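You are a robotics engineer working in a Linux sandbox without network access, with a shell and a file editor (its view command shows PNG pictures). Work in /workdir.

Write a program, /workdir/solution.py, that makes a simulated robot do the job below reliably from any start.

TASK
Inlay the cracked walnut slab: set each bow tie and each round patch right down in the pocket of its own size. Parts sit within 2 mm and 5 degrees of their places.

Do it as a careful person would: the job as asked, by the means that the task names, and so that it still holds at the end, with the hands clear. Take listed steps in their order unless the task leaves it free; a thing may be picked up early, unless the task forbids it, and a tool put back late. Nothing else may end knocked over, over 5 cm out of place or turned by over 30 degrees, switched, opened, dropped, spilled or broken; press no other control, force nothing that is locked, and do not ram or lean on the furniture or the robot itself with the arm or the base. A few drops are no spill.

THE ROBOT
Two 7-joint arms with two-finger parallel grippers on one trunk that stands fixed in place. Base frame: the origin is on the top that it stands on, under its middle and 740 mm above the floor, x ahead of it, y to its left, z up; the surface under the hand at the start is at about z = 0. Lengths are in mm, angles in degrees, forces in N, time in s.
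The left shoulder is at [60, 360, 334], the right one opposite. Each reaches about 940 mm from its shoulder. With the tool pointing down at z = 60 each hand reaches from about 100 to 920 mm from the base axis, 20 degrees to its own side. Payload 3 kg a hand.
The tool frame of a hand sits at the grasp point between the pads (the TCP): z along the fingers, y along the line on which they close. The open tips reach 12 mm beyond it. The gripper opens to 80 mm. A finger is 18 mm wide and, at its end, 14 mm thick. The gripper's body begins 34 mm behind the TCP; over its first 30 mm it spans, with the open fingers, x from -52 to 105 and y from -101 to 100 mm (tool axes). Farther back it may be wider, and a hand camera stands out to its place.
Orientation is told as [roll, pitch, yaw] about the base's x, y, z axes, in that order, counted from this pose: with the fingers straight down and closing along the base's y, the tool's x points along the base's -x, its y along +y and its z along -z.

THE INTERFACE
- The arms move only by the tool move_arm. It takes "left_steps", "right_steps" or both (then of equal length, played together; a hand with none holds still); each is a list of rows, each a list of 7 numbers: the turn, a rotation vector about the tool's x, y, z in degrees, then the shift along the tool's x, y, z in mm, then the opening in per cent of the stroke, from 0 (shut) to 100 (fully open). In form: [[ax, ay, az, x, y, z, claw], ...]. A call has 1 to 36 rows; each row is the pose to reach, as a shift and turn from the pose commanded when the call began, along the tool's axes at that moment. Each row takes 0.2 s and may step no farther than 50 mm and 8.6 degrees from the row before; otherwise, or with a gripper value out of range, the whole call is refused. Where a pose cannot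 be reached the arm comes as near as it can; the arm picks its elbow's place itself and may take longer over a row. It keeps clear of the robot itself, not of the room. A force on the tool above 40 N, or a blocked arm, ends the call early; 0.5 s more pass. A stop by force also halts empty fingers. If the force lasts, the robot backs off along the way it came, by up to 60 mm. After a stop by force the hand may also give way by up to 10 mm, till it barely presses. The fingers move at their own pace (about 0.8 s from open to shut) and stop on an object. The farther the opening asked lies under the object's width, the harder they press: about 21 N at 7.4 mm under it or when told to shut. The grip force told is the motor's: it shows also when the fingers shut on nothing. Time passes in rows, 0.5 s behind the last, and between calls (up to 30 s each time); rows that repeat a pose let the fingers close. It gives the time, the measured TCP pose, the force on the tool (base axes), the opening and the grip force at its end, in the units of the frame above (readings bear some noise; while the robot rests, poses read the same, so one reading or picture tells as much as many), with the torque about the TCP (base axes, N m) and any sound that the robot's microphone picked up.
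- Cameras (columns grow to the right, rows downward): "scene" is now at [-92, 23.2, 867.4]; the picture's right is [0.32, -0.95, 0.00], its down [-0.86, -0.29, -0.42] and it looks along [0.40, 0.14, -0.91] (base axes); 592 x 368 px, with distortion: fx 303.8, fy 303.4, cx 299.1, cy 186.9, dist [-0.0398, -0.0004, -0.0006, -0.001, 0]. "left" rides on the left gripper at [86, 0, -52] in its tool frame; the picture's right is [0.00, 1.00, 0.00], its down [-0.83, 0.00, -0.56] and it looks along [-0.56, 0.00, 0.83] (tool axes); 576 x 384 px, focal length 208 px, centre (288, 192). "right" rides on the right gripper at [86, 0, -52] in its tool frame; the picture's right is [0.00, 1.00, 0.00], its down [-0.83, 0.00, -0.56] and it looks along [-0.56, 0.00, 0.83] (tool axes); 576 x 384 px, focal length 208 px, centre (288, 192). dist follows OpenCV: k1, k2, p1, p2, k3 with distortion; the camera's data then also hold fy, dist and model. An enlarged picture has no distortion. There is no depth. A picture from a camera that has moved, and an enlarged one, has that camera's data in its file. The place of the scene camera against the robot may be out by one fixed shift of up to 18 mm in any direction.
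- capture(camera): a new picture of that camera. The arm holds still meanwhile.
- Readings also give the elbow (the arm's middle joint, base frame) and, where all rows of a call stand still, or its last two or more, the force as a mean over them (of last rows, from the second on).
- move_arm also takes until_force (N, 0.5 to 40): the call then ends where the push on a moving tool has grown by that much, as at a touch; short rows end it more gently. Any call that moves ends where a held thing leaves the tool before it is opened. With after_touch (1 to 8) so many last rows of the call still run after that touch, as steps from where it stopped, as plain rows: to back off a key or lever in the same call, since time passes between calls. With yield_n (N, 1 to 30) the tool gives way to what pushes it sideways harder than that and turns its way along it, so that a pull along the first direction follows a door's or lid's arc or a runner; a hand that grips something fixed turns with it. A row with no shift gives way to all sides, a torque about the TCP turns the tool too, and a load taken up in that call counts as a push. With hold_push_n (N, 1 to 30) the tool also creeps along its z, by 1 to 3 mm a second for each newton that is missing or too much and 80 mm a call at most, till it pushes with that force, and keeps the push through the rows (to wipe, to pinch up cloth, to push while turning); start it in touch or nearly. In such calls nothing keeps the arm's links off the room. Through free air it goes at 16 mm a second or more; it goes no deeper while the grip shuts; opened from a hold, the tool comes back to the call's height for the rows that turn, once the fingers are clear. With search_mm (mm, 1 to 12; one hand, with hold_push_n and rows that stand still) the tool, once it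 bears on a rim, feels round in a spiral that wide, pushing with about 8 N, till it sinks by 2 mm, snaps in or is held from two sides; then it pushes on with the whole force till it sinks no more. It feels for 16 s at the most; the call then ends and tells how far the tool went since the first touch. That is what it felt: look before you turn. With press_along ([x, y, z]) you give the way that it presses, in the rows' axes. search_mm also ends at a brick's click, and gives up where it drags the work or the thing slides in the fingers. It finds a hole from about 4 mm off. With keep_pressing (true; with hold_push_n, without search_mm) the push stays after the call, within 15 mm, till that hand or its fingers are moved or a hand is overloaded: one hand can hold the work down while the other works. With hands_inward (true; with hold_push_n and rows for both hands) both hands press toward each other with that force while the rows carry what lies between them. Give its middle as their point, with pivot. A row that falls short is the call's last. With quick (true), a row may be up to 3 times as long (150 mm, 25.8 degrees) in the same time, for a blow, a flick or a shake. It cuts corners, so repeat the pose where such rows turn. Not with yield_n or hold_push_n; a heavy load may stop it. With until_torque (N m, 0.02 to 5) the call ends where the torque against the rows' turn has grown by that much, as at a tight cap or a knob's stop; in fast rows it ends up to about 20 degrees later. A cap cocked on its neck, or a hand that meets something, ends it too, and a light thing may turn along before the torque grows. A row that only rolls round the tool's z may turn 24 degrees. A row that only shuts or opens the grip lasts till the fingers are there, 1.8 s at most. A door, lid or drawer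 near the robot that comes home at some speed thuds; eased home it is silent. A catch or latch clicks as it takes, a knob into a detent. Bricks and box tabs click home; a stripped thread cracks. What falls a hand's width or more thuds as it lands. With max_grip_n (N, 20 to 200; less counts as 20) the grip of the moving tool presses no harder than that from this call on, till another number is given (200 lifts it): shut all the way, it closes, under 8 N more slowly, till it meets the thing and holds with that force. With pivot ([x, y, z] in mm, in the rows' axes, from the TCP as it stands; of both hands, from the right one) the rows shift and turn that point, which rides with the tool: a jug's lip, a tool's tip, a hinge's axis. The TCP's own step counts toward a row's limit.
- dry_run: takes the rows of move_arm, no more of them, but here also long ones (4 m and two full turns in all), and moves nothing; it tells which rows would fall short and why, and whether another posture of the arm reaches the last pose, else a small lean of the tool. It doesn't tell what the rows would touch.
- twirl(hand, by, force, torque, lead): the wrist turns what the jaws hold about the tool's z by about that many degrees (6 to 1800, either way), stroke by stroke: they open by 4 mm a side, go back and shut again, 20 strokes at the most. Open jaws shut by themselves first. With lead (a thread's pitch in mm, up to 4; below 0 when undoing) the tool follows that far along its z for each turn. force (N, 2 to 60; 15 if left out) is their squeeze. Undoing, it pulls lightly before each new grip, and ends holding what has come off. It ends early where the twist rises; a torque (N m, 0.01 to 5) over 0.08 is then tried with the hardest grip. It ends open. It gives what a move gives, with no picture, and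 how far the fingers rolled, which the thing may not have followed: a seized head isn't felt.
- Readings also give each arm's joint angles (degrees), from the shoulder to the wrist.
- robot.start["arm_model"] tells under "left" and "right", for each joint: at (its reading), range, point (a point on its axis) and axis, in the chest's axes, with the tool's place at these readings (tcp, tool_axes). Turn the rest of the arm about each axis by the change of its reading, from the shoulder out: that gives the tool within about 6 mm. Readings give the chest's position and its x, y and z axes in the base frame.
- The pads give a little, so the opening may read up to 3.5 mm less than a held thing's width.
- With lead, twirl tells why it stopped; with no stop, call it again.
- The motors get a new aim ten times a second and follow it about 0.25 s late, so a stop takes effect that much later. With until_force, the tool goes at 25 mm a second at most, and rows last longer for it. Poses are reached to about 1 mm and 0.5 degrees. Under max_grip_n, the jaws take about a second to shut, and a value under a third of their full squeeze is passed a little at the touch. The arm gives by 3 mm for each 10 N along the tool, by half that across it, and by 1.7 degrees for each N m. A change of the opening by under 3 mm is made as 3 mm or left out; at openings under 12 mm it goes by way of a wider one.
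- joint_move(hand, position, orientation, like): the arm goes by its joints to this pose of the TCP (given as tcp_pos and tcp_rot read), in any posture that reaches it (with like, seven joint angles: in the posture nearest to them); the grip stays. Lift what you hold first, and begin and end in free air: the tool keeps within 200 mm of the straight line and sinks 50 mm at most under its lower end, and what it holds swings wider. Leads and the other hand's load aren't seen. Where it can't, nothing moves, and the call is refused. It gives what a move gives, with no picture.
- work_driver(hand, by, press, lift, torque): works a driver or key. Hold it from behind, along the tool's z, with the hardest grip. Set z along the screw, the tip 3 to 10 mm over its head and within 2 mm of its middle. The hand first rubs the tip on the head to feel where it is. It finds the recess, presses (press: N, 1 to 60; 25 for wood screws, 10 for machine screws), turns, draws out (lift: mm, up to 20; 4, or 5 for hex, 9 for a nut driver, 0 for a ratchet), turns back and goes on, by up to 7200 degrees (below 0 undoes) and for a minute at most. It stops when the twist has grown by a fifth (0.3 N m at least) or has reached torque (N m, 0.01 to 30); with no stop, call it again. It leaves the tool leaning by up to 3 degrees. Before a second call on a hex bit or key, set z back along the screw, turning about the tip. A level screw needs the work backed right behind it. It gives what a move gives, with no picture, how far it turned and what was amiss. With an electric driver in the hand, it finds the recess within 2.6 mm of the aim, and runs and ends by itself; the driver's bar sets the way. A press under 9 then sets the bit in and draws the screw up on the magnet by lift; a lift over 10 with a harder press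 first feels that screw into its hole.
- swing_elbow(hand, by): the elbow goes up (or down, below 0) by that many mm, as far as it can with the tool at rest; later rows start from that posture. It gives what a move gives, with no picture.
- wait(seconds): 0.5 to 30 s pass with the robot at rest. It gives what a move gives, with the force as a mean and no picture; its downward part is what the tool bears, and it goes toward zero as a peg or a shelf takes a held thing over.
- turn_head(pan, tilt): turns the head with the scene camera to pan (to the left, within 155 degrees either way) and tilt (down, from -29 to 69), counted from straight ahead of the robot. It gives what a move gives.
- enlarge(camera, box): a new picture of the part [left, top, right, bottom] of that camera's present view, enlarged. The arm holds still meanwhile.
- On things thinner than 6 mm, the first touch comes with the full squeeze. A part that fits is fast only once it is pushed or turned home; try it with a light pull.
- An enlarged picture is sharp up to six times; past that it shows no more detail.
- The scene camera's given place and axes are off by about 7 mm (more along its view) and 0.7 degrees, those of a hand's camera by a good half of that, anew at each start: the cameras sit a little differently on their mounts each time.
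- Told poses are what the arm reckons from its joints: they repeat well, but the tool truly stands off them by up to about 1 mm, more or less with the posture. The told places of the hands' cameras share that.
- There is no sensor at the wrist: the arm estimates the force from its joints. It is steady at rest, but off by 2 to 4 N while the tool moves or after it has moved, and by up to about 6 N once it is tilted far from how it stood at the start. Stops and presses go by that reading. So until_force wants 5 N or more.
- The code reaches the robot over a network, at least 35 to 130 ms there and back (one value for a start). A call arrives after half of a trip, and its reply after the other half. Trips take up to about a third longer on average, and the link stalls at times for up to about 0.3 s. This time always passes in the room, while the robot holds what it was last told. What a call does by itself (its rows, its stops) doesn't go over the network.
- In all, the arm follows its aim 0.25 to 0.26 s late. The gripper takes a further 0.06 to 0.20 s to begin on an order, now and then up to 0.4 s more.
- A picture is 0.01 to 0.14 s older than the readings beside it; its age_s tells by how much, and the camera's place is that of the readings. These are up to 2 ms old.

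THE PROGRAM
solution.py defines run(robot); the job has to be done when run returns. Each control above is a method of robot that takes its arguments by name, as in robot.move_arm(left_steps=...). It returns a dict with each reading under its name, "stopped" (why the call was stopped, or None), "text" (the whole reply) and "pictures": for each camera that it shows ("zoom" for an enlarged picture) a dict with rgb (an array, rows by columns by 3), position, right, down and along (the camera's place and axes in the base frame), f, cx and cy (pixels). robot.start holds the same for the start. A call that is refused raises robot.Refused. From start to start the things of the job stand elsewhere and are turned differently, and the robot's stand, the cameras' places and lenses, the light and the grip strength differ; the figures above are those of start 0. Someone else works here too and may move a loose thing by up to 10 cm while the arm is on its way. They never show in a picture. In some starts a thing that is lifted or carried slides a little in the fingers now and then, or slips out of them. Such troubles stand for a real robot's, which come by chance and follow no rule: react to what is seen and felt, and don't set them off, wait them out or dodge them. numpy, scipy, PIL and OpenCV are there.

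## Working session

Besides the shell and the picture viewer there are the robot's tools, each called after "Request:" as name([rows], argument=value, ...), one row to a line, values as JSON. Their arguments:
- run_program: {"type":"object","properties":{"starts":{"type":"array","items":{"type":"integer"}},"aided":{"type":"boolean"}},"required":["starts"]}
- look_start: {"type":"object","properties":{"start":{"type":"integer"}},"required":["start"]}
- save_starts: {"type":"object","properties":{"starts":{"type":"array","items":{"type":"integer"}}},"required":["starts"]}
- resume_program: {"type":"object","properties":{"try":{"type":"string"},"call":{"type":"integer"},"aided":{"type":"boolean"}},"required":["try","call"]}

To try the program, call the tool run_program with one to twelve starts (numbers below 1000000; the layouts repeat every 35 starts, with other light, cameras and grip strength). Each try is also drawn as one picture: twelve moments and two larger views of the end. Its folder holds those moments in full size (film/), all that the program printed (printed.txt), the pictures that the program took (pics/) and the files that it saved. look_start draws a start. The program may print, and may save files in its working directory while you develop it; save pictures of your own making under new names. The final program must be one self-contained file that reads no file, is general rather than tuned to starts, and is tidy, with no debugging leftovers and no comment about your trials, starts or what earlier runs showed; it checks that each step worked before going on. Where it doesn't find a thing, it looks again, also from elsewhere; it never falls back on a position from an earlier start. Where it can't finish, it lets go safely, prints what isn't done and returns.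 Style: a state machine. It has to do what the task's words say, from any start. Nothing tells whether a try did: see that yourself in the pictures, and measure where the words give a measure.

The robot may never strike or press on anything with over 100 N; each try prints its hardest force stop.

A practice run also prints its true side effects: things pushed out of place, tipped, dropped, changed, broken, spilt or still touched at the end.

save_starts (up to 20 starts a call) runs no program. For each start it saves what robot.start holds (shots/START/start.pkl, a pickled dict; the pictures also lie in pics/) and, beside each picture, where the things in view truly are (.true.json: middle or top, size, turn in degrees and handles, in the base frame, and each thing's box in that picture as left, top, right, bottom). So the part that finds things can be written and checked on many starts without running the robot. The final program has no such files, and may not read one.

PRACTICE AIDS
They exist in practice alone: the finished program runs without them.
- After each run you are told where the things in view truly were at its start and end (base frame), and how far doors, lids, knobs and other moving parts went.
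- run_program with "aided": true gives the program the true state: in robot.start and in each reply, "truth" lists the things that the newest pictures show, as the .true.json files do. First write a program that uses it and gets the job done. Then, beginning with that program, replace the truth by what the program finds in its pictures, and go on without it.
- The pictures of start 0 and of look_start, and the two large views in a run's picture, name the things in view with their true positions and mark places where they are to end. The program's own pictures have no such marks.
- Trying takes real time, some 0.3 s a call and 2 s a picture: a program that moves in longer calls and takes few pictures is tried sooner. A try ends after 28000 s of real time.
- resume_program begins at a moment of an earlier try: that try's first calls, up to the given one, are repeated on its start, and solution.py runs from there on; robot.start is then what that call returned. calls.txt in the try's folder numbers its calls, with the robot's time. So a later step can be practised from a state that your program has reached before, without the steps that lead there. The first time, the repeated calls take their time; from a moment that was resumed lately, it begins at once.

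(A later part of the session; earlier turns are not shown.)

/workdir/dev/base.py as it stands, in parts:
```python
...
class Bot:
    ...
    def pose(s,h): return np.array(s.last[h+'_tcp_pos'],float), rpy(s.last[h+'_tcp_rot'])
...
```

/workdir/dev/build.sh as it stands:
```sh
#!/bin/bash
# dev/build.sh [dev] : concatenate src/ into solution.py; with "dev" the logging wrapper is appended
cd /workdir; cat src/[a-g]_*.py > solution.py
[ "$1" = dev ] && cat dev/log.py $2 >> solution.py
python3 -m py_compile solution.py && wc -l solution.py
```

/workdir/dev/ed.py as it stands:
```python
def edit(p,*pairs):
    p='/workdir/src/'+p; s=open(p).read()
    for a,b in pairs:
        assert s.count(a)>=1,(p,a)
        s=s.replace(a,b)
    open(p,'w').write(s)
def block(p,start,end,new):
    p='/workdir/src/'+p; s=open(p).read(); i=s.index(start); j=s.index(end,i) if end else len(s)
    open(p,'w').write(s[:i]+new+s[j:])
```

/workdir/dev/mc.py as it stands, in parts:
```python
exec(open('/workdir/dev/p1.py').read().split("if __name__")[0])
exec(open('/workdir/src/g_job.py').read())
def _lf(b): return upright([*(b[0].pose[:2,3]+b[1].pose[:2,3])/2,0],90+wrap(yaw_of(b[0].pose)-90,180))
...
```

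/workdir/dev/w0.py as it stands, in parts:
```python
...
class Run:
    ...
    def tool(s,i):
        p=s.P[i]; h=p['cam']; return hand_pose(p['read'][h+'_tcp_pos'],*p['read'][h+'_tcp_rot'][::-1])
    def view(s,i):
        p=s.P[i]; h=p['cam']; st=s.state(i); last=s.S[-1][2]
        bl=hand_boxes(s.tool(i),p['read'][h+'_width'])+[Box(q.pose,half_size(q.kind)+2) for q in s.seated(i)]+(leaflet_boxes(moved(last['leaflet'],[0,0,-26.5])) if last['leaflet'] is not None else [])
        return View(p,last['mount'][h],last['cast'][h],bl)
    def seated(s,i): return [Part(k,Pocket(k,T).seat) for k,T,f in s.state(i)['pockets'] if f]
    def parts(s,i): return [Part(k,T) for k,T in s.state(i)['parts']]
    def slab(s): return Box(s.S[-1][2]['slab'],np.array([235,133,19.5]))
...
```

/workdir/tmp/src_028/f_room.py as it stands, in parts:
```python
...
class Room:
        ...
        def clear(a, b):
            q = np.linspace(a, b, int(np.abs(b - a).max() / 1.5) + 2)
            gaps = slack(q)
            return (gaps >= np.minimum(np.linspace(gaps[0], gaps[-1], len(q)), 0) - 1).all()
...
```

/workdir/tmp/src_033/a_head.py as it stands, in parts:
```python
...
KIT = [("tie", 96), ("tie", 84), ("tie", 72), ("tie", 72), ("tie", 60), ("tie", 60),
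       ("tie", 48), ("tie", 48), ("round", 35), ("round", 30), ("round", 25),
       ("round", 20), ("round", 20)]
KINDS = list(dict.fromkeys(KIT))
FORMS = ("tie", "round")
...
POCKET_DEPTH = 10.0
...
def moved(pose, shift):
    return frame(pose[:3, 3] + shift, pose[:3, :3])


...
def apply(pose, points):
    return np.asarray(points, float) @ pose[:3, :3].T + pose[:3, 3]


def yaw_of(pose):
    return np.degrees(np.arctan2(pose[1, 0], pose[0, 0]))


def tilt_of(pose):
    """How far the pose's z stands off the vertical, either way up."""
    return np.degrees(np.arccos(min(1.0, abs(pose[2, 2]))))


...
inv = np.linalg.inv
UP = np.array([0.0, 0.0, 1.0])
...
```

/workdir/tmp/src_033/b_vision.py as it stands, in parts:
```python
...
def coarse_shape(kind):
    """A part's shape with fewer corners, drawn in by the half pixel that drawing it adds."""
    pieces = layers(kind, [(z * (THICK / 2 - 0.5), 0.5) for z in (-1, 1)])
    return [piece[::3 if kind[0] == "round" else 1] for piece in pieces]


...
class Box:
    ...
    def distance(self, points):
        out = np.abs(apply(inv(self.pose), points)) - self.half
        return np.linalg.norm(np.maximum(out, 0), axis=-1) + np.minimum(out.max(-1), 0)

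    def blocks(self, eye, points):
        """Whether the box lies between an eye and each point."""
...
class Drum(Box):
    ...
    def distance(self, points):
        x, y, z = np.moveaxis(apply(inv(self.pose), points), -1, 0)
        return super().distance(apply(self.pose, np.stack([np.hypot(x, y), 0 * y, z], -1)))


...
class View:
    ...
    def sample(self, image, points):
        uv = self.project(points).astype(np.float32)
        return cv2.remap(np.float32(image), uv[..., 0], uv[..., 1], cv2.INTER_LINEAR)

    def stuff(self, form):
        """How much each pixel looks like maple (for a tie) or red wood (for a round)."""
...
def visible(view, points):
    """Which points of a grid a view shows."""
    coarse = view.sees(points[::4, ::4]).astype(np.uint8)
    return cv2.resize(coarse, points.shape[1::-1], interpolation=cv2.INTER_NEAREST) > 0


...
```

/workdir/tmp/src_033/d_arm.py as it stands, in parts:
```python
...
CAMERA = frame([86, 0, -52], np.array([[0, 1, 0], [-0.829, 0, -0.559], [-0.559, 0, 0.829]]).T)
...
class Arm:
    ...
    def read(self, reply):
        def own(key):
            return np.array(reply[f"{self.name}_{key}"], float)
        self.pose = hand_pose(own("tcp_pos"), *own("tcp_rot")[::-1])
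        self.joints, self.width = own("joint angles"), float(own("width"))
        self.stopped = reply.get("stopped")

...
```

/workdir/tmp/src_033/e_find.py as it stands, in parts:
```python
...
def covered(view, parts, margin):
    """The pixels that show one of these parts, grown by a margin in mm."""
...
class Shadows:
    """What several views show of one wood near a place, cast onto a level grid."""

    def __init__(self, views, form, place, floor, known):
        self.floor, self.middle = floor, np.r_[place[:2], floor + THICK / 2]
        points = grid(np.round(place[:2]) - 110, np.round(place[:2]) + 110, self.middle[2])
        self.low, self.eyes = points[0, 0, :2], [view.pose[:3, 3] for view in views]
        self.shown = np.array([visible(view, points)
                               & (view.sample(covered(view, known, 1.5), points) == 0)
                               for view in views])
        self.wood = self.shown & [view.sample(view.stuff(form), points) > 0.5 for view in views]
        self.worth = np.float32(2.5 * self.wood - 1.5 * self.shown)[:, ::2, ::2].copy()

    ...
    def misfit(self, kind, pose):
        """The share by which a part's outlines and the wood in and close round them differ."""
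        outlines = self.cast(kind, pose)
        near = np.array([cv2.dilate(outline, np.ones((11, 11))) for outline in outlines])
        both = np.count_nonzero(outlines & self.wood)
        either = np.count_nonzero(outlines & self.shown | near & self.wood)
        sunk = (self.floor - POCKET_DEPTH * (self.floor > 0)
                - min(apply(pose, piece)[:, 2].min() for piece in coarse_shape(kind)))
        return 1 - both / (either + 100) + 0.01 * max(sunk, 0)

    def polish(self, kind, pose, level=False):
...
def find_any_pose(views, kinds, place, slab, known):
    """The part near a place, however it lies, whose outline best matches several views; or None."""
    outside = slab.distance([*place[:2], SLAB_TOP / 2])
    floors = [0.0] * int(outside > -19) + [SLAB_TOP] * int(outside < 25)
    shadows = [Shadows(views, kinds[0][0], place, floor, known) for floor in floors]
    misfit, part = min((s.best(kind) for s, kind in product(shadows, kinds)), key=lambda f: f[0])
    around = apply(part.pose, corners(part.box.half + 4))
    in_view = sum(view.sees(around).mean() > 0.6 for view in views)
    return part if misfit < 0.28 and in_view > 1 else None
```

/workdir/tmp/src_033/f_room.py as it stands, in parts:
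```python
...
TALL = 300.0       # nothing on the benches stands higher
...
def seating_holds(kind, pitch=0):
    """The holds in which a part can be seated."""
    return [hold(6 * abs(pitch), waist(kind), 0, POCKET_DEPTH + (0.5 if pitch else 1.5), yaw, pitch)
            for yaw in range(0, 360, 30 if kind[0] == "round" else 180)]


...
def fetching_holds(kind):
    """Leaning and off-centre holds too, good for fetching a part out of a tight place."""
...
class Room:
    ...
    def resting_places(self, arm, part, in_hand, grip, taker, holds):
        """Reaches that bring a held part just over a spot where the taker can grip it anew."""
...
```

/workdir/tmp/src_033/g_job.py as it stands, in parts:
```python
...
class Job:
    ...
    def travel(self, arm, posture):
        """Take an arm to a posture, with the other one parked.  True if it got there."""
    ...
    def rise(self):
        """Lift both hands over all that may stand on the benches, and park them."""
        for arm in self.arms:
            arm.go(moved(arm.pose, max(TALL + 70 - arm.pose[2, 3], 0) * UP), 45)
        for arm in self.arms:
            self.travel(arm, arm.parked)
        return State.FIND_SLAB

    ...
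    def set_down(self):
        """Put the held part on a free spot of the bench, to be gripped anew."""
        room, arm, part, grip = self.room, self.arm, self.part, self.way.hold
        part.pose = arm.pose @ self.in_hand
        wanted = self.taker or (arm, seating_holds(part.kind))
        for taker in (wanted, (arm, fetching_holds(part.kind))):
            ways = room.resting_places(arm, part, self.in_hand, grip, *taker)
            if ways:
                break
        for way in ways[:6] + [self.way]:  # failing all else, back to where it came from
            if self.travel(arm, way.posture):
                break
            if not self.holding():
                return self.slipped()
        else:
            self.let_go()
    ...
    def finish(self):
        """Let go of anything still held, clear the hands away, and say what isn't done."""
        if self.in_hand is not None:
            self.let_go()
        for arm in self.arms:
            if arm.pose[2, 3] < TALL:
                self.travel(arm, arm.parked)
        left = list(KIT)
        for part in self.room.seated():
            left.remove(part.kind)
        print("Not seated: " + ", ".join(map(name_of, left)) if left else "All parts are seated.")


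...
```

View /workdir/tmp/a.png

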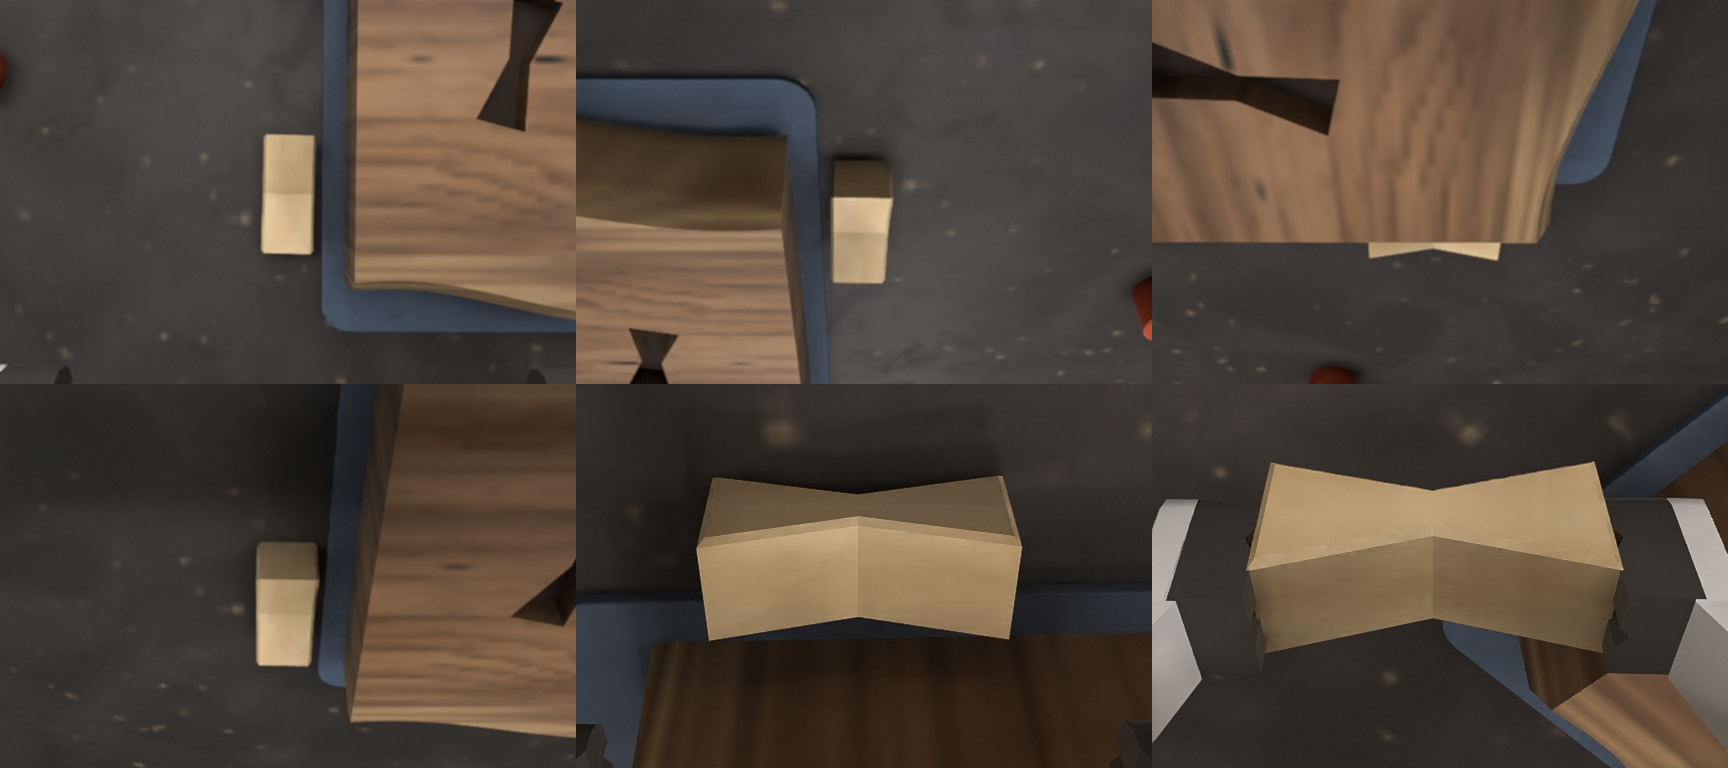

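```bash
cd /workdir; grep -n "def visible" -A10 src/b_vision.py; grep -n "^class View" -A75 src/b_vision.py; cat dev/w0.py; cat dev/evalset.py | head -40
```

```text
176:def visible(view, points):
177-    """Which points of a grid a view shows."""
178-    coarse = view.sees(points[::4, ::4]).astype(np.uint8)
179-    return cv2.resize(coarse, points.shape[1::-1], interpolation=cv2.INTER_NEAREST) > 0
180-
181-
182-@lru_cache(None)
183-def stencil(kind, yaw):
184-    """Weights that give 1 on an outline of this kind with nothing round it."""
185-    half = kind[1] // 2 + 12
186-
98:class View:
99-    """A picture, the pose of its camera, and the things known to stand in its way."""
100-
101-    def __init__(self, picture, mount, cast, blockers):
102-        axes = np.stack([picture[k] for k in ("right", "down", "along")], 1)
103-        self.told = frame(picture["position"], Rotation.from_matrix(axes).as_matrix())
104-        self.pose = self.told @ mount
105-        self.f = picture["f"]
106-        self.centre = np.array([picture["cx"], picture["cy"]]) - 0.5
107-        self.rgb = picture["rgb"].astype(np.float32)
108-        self.size = np.array(self.rgb.shape[1::-1])
109-        self.blockers = list(blockers)
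110-        log = np.log(cv2.GaussianBlur(self.rgb, (0, 0), 0.8) + 4)
111-        self.hue = -np.diff(log, axis=-1) - np.float32(cast)  # log red/green, log green/blue
112-        self.light = log[..., 1]
113-
114-    def balance(self):
115-        """Make the dark bench grey, and give the change of hue that this took."""
116-        cast = np.median(self.hue[self.light < np.percentile(self.light, 30)], 0)
117-        self.hue -= cast
118-        return cast
119-
120-    def project(self, points, pose=None):
121-        local = apply(inv(self.pose if pose is None else pose), points)
122-        return local[..., :2] / np.maximum(local[..., 2:], 1e-3) * self.f + self.centre
123-
124-    def pixels_per_mm(self, point):
125-        return self.f / max(apply(inv(self.pose), point)[2], 1.0)
126-
127-    def sees(self, points, border=3):
128-        uv = self.project(points)
129-        seen = ((uv >= border) & (uv < self.size - border)).all(-1)
130-        for box in self.blockers:
131-            seen &= ~box.blocks(self.pose[:3, 3], points)
132-        return seen
133-
134-    def sample(self, image, points):
135-        uv = self.project(points).astype(np.float32)
136-        return cv2.remap(np.float32(image), uv[..., 0], uv[..., 1], cv2.INTER_LINEAR)
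137-
138-    def stuff(self, form):
139-        """How much each pixel looks like maple (for a tie) or red wood (for a round)."""
140-        red, yellow = self.hue[..., 0], self.hue[..., 1]
141-        if form == "round":
142-            return ramp(red - 0.5 * np.maximum(yellow, 0), 0.19, 0.27)
143-        maple = (ramp(yellow, 0.05, 0.11) * ramp(red, -0.07, -0.03)
144-                 * ramp(0.68 * yellow - red, -0.02, 0.02))
145-        strength = maple * yellow * np.exp(self.light)  # weak where maple only tints a shadow
146-        maple *= ramp(strength / (cv2.blur(strength, (7, 7)).max() + 1e-3), 0.1, 0.2)
147-        return np.maximum(maple, self.glare_within(maple))
148-
149-    def glare_within(self, mask):
150-        """The over-exposed patches, whose own colour is lost, that border on a mask."""
151-        count, labels = cv2.connectedComponents(np.uint8(self.rgb[..., 0] > 240))
152-        grown = np.int32(cv2.dilate(np.float32(labels), np.ones((5, 5))))
153-        border = (grown * (labels == 0)).ravel()
154-        share = np.bincount(border, mask.ravel(), count) / (np.bincount(border, None, count) + 8)
155-        return ramp(share, 0.15, 0.25)[labels] * (labels > 0)
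156-
157-    def walnut(self):
158-        red, yellow = self.hue[..., 0], self.hue[..., 1]
159-        return ramp(red, 0.06, 0.12) * ramp(red - 0.45 * yellow, -0.02, 0.03)
160-
161-    def paper(self):
162-        grey = ramp(-np.abs(self.hue).max(-1), -0.25, -0.15)
163-        return grey * ramp(self.light - np.percentile(self.light, 15), 0.6, 0.9)
164-
165-
166-def ramp(x, low, high):
167-    return np.clip((x - low) / (high - low), 0, 1)
168-
169-
170-def grid(low, high, z):
171-    """A level grid of points, 1 mm apart, with x along its columns."""
172-    x, y = np.meshgrid(np.arange(low[0], high[0]), np.arange(low[1], high[1]))
173-    return np.stack([x, y, np.full(x.shape, z)], -1).astype(float)
import pickle,glob,sys,time
for f in sorted(glob.glob('/workdir/src/[a-g]_*.py')): exec(compile(open(f).read(),f,'exec'))
sys.path.insert(0,'/workdir/dev')
from mont import mont
class Run:
    def __init__(s,d):
        s.P=pickle.load(open(f'/workdir/runs/{d}/pics.pkl','rb')); s.S=pickle.load(open(f'/workdir/runs/{d}/state.pkl','rb'))
    def state(s,i,after=False):
        if after: return next(st for n,k,st in s.S if k>i)
        return [st for n,k,st in s.S if k<=i][-1]
    def tool(s,i):
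        p=s.P[i]; h=p['cam']; return hand_pose(p['read'][h+'_tcp_pos'],*p['read'][h+'_tcp_rot'][::-1])
    def view(s,i):
        p=s.P[i]; h=p['cam']; st=s.state(i); last=s.S[-1][2]
        bl=hand_boxes(s.tool(i),p['read'][h+'_width'])+[Box(q.pose,half_size(q.kind)+2) for q in s.seated(i)]+(leaflet_boxes(moved(last['leaflet'],[0,0,-26.5])) if last['leaflet'] is not None else [])
        return View(p,last['mount'][h],last['cast'][h],bl)
    def seated(s,i): return [Part(k,Pocket(k,T).seat) for k,T,f in s.state(i)['pockets'] if f]
    def parts(s,i): return [Part(k,T) for k,T in s.state(i)['parts']]
    def slab(s): return Box(s.S[-1][2]['slab'],np.array([235,133,19.5]))
def overlay(v,kind,pose,z=2,col=(0,255,0),im=None,shape=None):
    if im is None: im=cv2.resize(v.rgb.astype(np.uint8),None,fx=z,fy=z,interpolation=cv2.INTER_CUBIC)
    pts,_=silhouette(v,shape or part_shape(kind),pose)
    for p,ok in zip(v.project(apply(pose,pts)),v.sees(apply(pose,pts))):
        cv2.circle(im,tuple(np.int32(np.round(((p+.5)*z-.5)*16))),20,col if ok else (255,0,255),-1,cv2.LINE_AA,4)
    return im
def save(ims,n=2,out='/workdir/tmp/a.png'):
    while len(ims)%n: ims.append(ims[0]*0)
    cv2.imwrite(out,np.vstack([np.hstack(ims[i:i+n]) for i in range(0,len(ims),n)])[:,:,::-1])
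exec(open('/workdir/dev/w0.py').read())
if len(sys.argv)>1 and sys.argv[1]!='-': exec(open(sys.argv[1]).read())
C=pickle.load(open('/workdir/tmp/set.pkl','rb')); RR={}; out={}; rng=np.random.default_rng(0); last=None
for g,d,i,kind,pose in C:
    if d not in RR: RR={d:Run(d)}
    if last!=(d,i): v=RR[d].view(i); last=(d,i)
    guess=moved(pose,np.r_[rng.uniform(-2,2,2),0])
    if g.startswith('hand'): f=fit_shape(v,v.stuff(kind[0]),part_shape(kind),guess,[3,2,3,3,6,3 if kind[0]=='tie' else 0],4)
    else: f=fit_part(v,Part(kind,guess),6 if g=='approach' else 4)
    wrong=max([fit_part(v,Part(k,guess)).agree for k in KINDS if k[0]==kind[0] and k!=kind and abs(k[1]-kind[1])<=12]) if g=='survey' else 0
    out.setdefault((g,kind[0]),[]).append((round(f.agree,2),round(f.agree-wrong,2),round(apart(f.pose,pose),1),d[2:],i,kind[1]))
for k,L in sorted(out.items()):
    a=np.array([x[:3] for x in L]); print(k,len(L),'agree',np.percentile(a[:,0],[0,10,50]).round(2),'margin',np.percentile(a[:,1],[0,10,50]).round(2),'dist',np.percentile(a[:,2],[50,90,100]).round(1))
    print('    ',[(float(x[0]),float(x[1]))+x[3:] for x in sorted(L,key=lambda x:x[1])[:4]])
if len(sys.argv)>2:
    W=sorted([(x[1] if k[0]=='survey' else x[0]-.45,k,x) for k,L in out.items() for x in L])[:12]; ims=[]
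    for _,k,x in W:
        g,d,i,kind,pose=next(c for c in C if c[0]==k[0] and c[1][2:]==x[3] and c[2]==x[4] and c[3][1]==x[5]); v=Run(d).view(i)
        f=fit_shape(v,v.stuff(kind[0]),part_shape(kind),pose,[3,2,3,3,6,3],4) if g.startswith('hand') else fit_part(v,Part(kind,pose),5)
        uv=v.project(apply(f.pose,corners(half_size(kind)+4))); c=uv.mean(0); h=np.ptp(uv,axis=0).max()/2; z=int(np.ceil(140/h))
        im=overlay(v,kind,f.pose,z); m=cv2.resize(np.uint8(np.dstack([v.stuff(kind[0])]*3)*255),None,fx=z,fy=z)
        cr=lambda im:cv2.resize(cv2.getRectSubPix(im,(int(2*h*z),)*2,tuple(map(float,c*z))),(280,280))
        im=np.hstack([cr(im),cr(m)]); cv2.putText(im,f'{g} {x[3]} {i} {x[0]} {x[1]}',(3,15),0,.5,(255,255,0)); ims.append(im)
    save(ims,3)
```

```bash
cd /workdir; cat > tmp/e.py <<'EOF'
exec(open('/workdir/dev/ed.py').read())
edit('g_job.py',
('''        wanted = self.taker or (arm, seating_holds(part.kind))
        for taker in (wanted, (arm, fetching_holds(part.kind))):
            ways = room.resting_places(arm, part, self.in_hand, grip, *taker)
''','''        takers = (self.taker or (arm, seating_holds(part.kind)), (arm, fetching_holds(part.kind)))
        for taker, in_hand in product(takers, (self.in_hand, inv(grip.tool))):
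            ways = room.resting_places(arm, part, in_hand, grip, *taker)
'''),
('''            if arm.pose[2, 3] < TALL:
                self.travel(arm, arm.parked)
''','''            self.travel(arm, arm.parked)
'''))
EOF
python3 tmp/e.py
cat > dev/ex.py <<'EOF'
"""re-run every EXAMINE of some runs offline: ex.py GLOB [patch.py]"""
exec(open('/workdir/dev/w0.py').read()); import re,os
from multiprocessing import Pool
if len(sys.argv)>2: exec(open(sys.argv[2]).read())
_best=Shadows.best; LOG=[]
def best(self,kind):
    r=_best(self,kind); LOG.append(r); return r
Shadows.best=best
def one(d):
    L=open(f'/workdir/runs/{d}/log.txt').read().split('\n'); out=[]; R=None
    for n,l in enumerate(L):
        if not l.startswith('== EXAMINE'): continue
        R=R or Run(d); m=next(k for k in range(n+1,len(L)) if L[k].startswith('== ')); I=[int(x) for x in re.findall(r' pic(\d+)',' '.join(L[n:m]))]
        if len(I)<2: continue
        place=apply(R.tool(I[0])@CAMERA,[0,0,240]); known=R.seated(I[0])+R.parts(I[0]); V=[R.view(i) for i in I]
        if d<'028':
            for v in V: v.blockers=v.blockers[:-2]
        form=max(FORMS,key=lambda f:(V[0].stuff(f)[142:242,238:338]*(1-covered(V[0],known,3)[142:242,238:338])).sum())
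        kinds=[k for k in KINDS if k[0]==form and [p.kind for p in known].count(k)<KIT.count(k)]
        if not kinds: continue
        LOG.clear(); p=find_any_pose(V,kinds,place,R.slab(),known); mis,b=min(LOG,key=lambda f:f[0])
        out.append((d,I[0],round(float(R.slab().distance([*place[:2],19]))),b.kind[1],b.pose[:3,3].round().astype(int).tolist(),round(yaw_of(b.pose)),round(tilt_of(b.pose)),round(float(mis),2),bool(p)))
    return out
D=[os.path.basename(d) for g in sys.argv[1].split() for d in sorted(glob.glob('/workdir/runs/'+g)) if os.path.exists(d+'/pics.pkl')]
with Pool(2) as p:
    for O in p.map(one,D,1):
        for o in O: print(*o)
EOF
time python3 dev/ex.py "02[2348]_* 033_*" > tmp/ex0.txt; cat tmp/ex0.txt
```

```text
022_start14 55 -19 60 [368, -11, 50] -12 0 0.09 True
022_start14 64 -19 60 [415, -24, 50] -11 0 0.09 True
022_start18 50 -19 60 [328, -268, 50] 167 0 0.07 True
022_start22 92 -19 20 [292, -129, 45] -166 42 0.16 True
022_start24 43 -19 60 [399, 135, 50] 10 0 0.06 True
022_start24 57 -19 60 [371, 62, 50] -177 0 0.06 True
022_start25 62 -19 48 [384, -169, 39] 8 2 0.1 True
022_start26 69 77 48 [496, -252, 9] 28 90 0.08 True
023_start45 64 127 30 [200, -202, 10] -80 0 0.07 True
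023_start45 71 128 30 [200, -203, 10] -178 0 0.07 True
023_start51 22 382 60 [416, -485, 43] -4 21 0.19 True
023_start51 47 -19 48 [374, -29, 50] -6 0 0.09 True
023_start52 31 -19 96 [355, 355, 40] -176 2 0.07 True
023_start67 72 -19 20 [385, -148, 49] 155 90 0.12 True
023_start67 81 86 20 [316, 179, 10] -180 90 0.1 True
023_start68 22 382 60 [411, -490, 40] 3 16 0.19 True
024_start41 76 124 20 [418, 519, 10] -85 90 0.11 True
024_start51 40 -19 72 [389, 61, 50] -147 0 0.07 True
028_start56 53 -19 60 [415, -86, 50] 47 0 0.07 True
028_start56 85 -19 25 [292, 9, 46] 125 18 0.1 True
028_start57 39 86 72 [407, 381, 14] -87 90 0.08 True
028_start57 57 124 60 [506, 418, 11] -152 90 0.1 True
028_start60 48 -19 60 [326, -89, 50] 99 0 0.07 True
033_start66 52 25 48 [435, -199, 9] -1 90 0.3 False
033_start66 66 -19 48 [239, -59, 31] 91 20 0.45 False
033_start66 81 68 48 [439, -242, 9] -46 90 0.08 True
033_start69 48 113 60 [91, -497, 10] 105 0 0.11 True
033_start71 73 207 20 [306, 602, 10] -173 90 0.11 True
033_start74 36 -19 72 [364, -35, 50] 153 0 0.08 True
033_start76 36 184 72 [631, -195, 10] 90 0 0.1 True
033_start77 29 -19 84 [418, -50, 50] 134 0 0.07 True
033_start77 57 -19 60 [389, -118, 40] 168 4 0.09 True
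real	0m41.943s
user	1m17.021s
sys	0m1.512s
```

```bash
cd /workdir; cat > tmp/e.py <<'EOF'
exec(open('/workdir/dev/ed.py').read())
edit('e_find.py',
('''    def __init__(self, views, form, place, floor, known):''','''    def __init__(self, views, form, place, floor, slab, known):'''),
('''        self.shown = np.array([visible(view, points)
                               & (view.sample(covered(view, known, 1.5), points) == 0)
''','''        core = Box(slab.pose, slab.half - [0, 12, 0])  # inside its wavy edges
        self.shown = np.array([visible(view, points) & ~core.blocks(view.pose[:3, 3], points)
                               & (view.sample(covered(view, known, 1.5), points) == 0)
'''),
('place, floor, known) for','place, floor, slab, known) for'))
EOF
python3 tmp/e.py; python3 dev/ex.py "02[2348]_* 033_*" > tmp/ex1.txt; diff tmp/ex0.txt tmp/ex1.txt | grep '^[<>]' | sort -k2,3
```

```text
< 033_start66 52 25 48 [435, -199, 9] -1 90 0.3 False
> 033_start66 52 25 48 [436, -199, 10] -1 87 0.1 True
< 033_start66 66 -19 48 [239, -59, 31] 91 20 0.45 False
> 033_start66 66 -19 48 [241, -30, 9] -91 90 0.32 False
```

```bash
cd /workdir; cat > tmp/e.py <<'EOF'
exec(open('/workdir/dev/ed.py').read())
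edit('e_find.py',
('''        core = Box(slab.pose, slab.half - [0, 12, 0])  # inside its wavy edges
''','''        core = Box(slab.pose, slab.half - [0, 12, 0])  # the slab inside its wavy edges
        self.solid = Box(moved(slab.pose, -(POCKET_DEPTH + 50) * UP), core.half + 50 * UP)
'''),
('''        sunk = (self.floor - POCKET_DEPTH * (self.floor > 0)
                - min(apply(pose, piece)[:, 2].min() for piece in coarse_shape(kind)))
        return 1 - both / (either + 100) + 0.01 * max(sunk, 0)
''','''        points = apply(pose, np.vstack(coarse_shape(kind)))
        sunk = -min(points[:, 2].min(), self.solid.distance(points).min(), 0)
        return 1 - both / (either + 100) + 0.01 * sunk
'''))
EOF
python3 tmp/e.py; python3 dev/ex.py "02[2348]_* 033_*" > tmp/ex1.txt; diff tmp/ex0.txt tmp/ex1.txt | grep '^[<>]' | sort -k2,3; awk 'length>100{print FILENAME": "FNR}' src/*.py
```

```text
< 033_start66 52 25 48 [435, -199, 9] -1 90 0.3 False
> 033_start66 52 25 48 [436, -199, 10] -1 87 0.1 True
< 033_start66 66 -19 48 [239, -59, 31] 91 20 0.45 False
> 033_start66 66 -19 48 [237, -36, 10] 90 0 0.44 False
```

```bash
cd /workdir; dev/build.sh dev; cp -r src tmp/src_034
```

```text
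2172 solution.py
```

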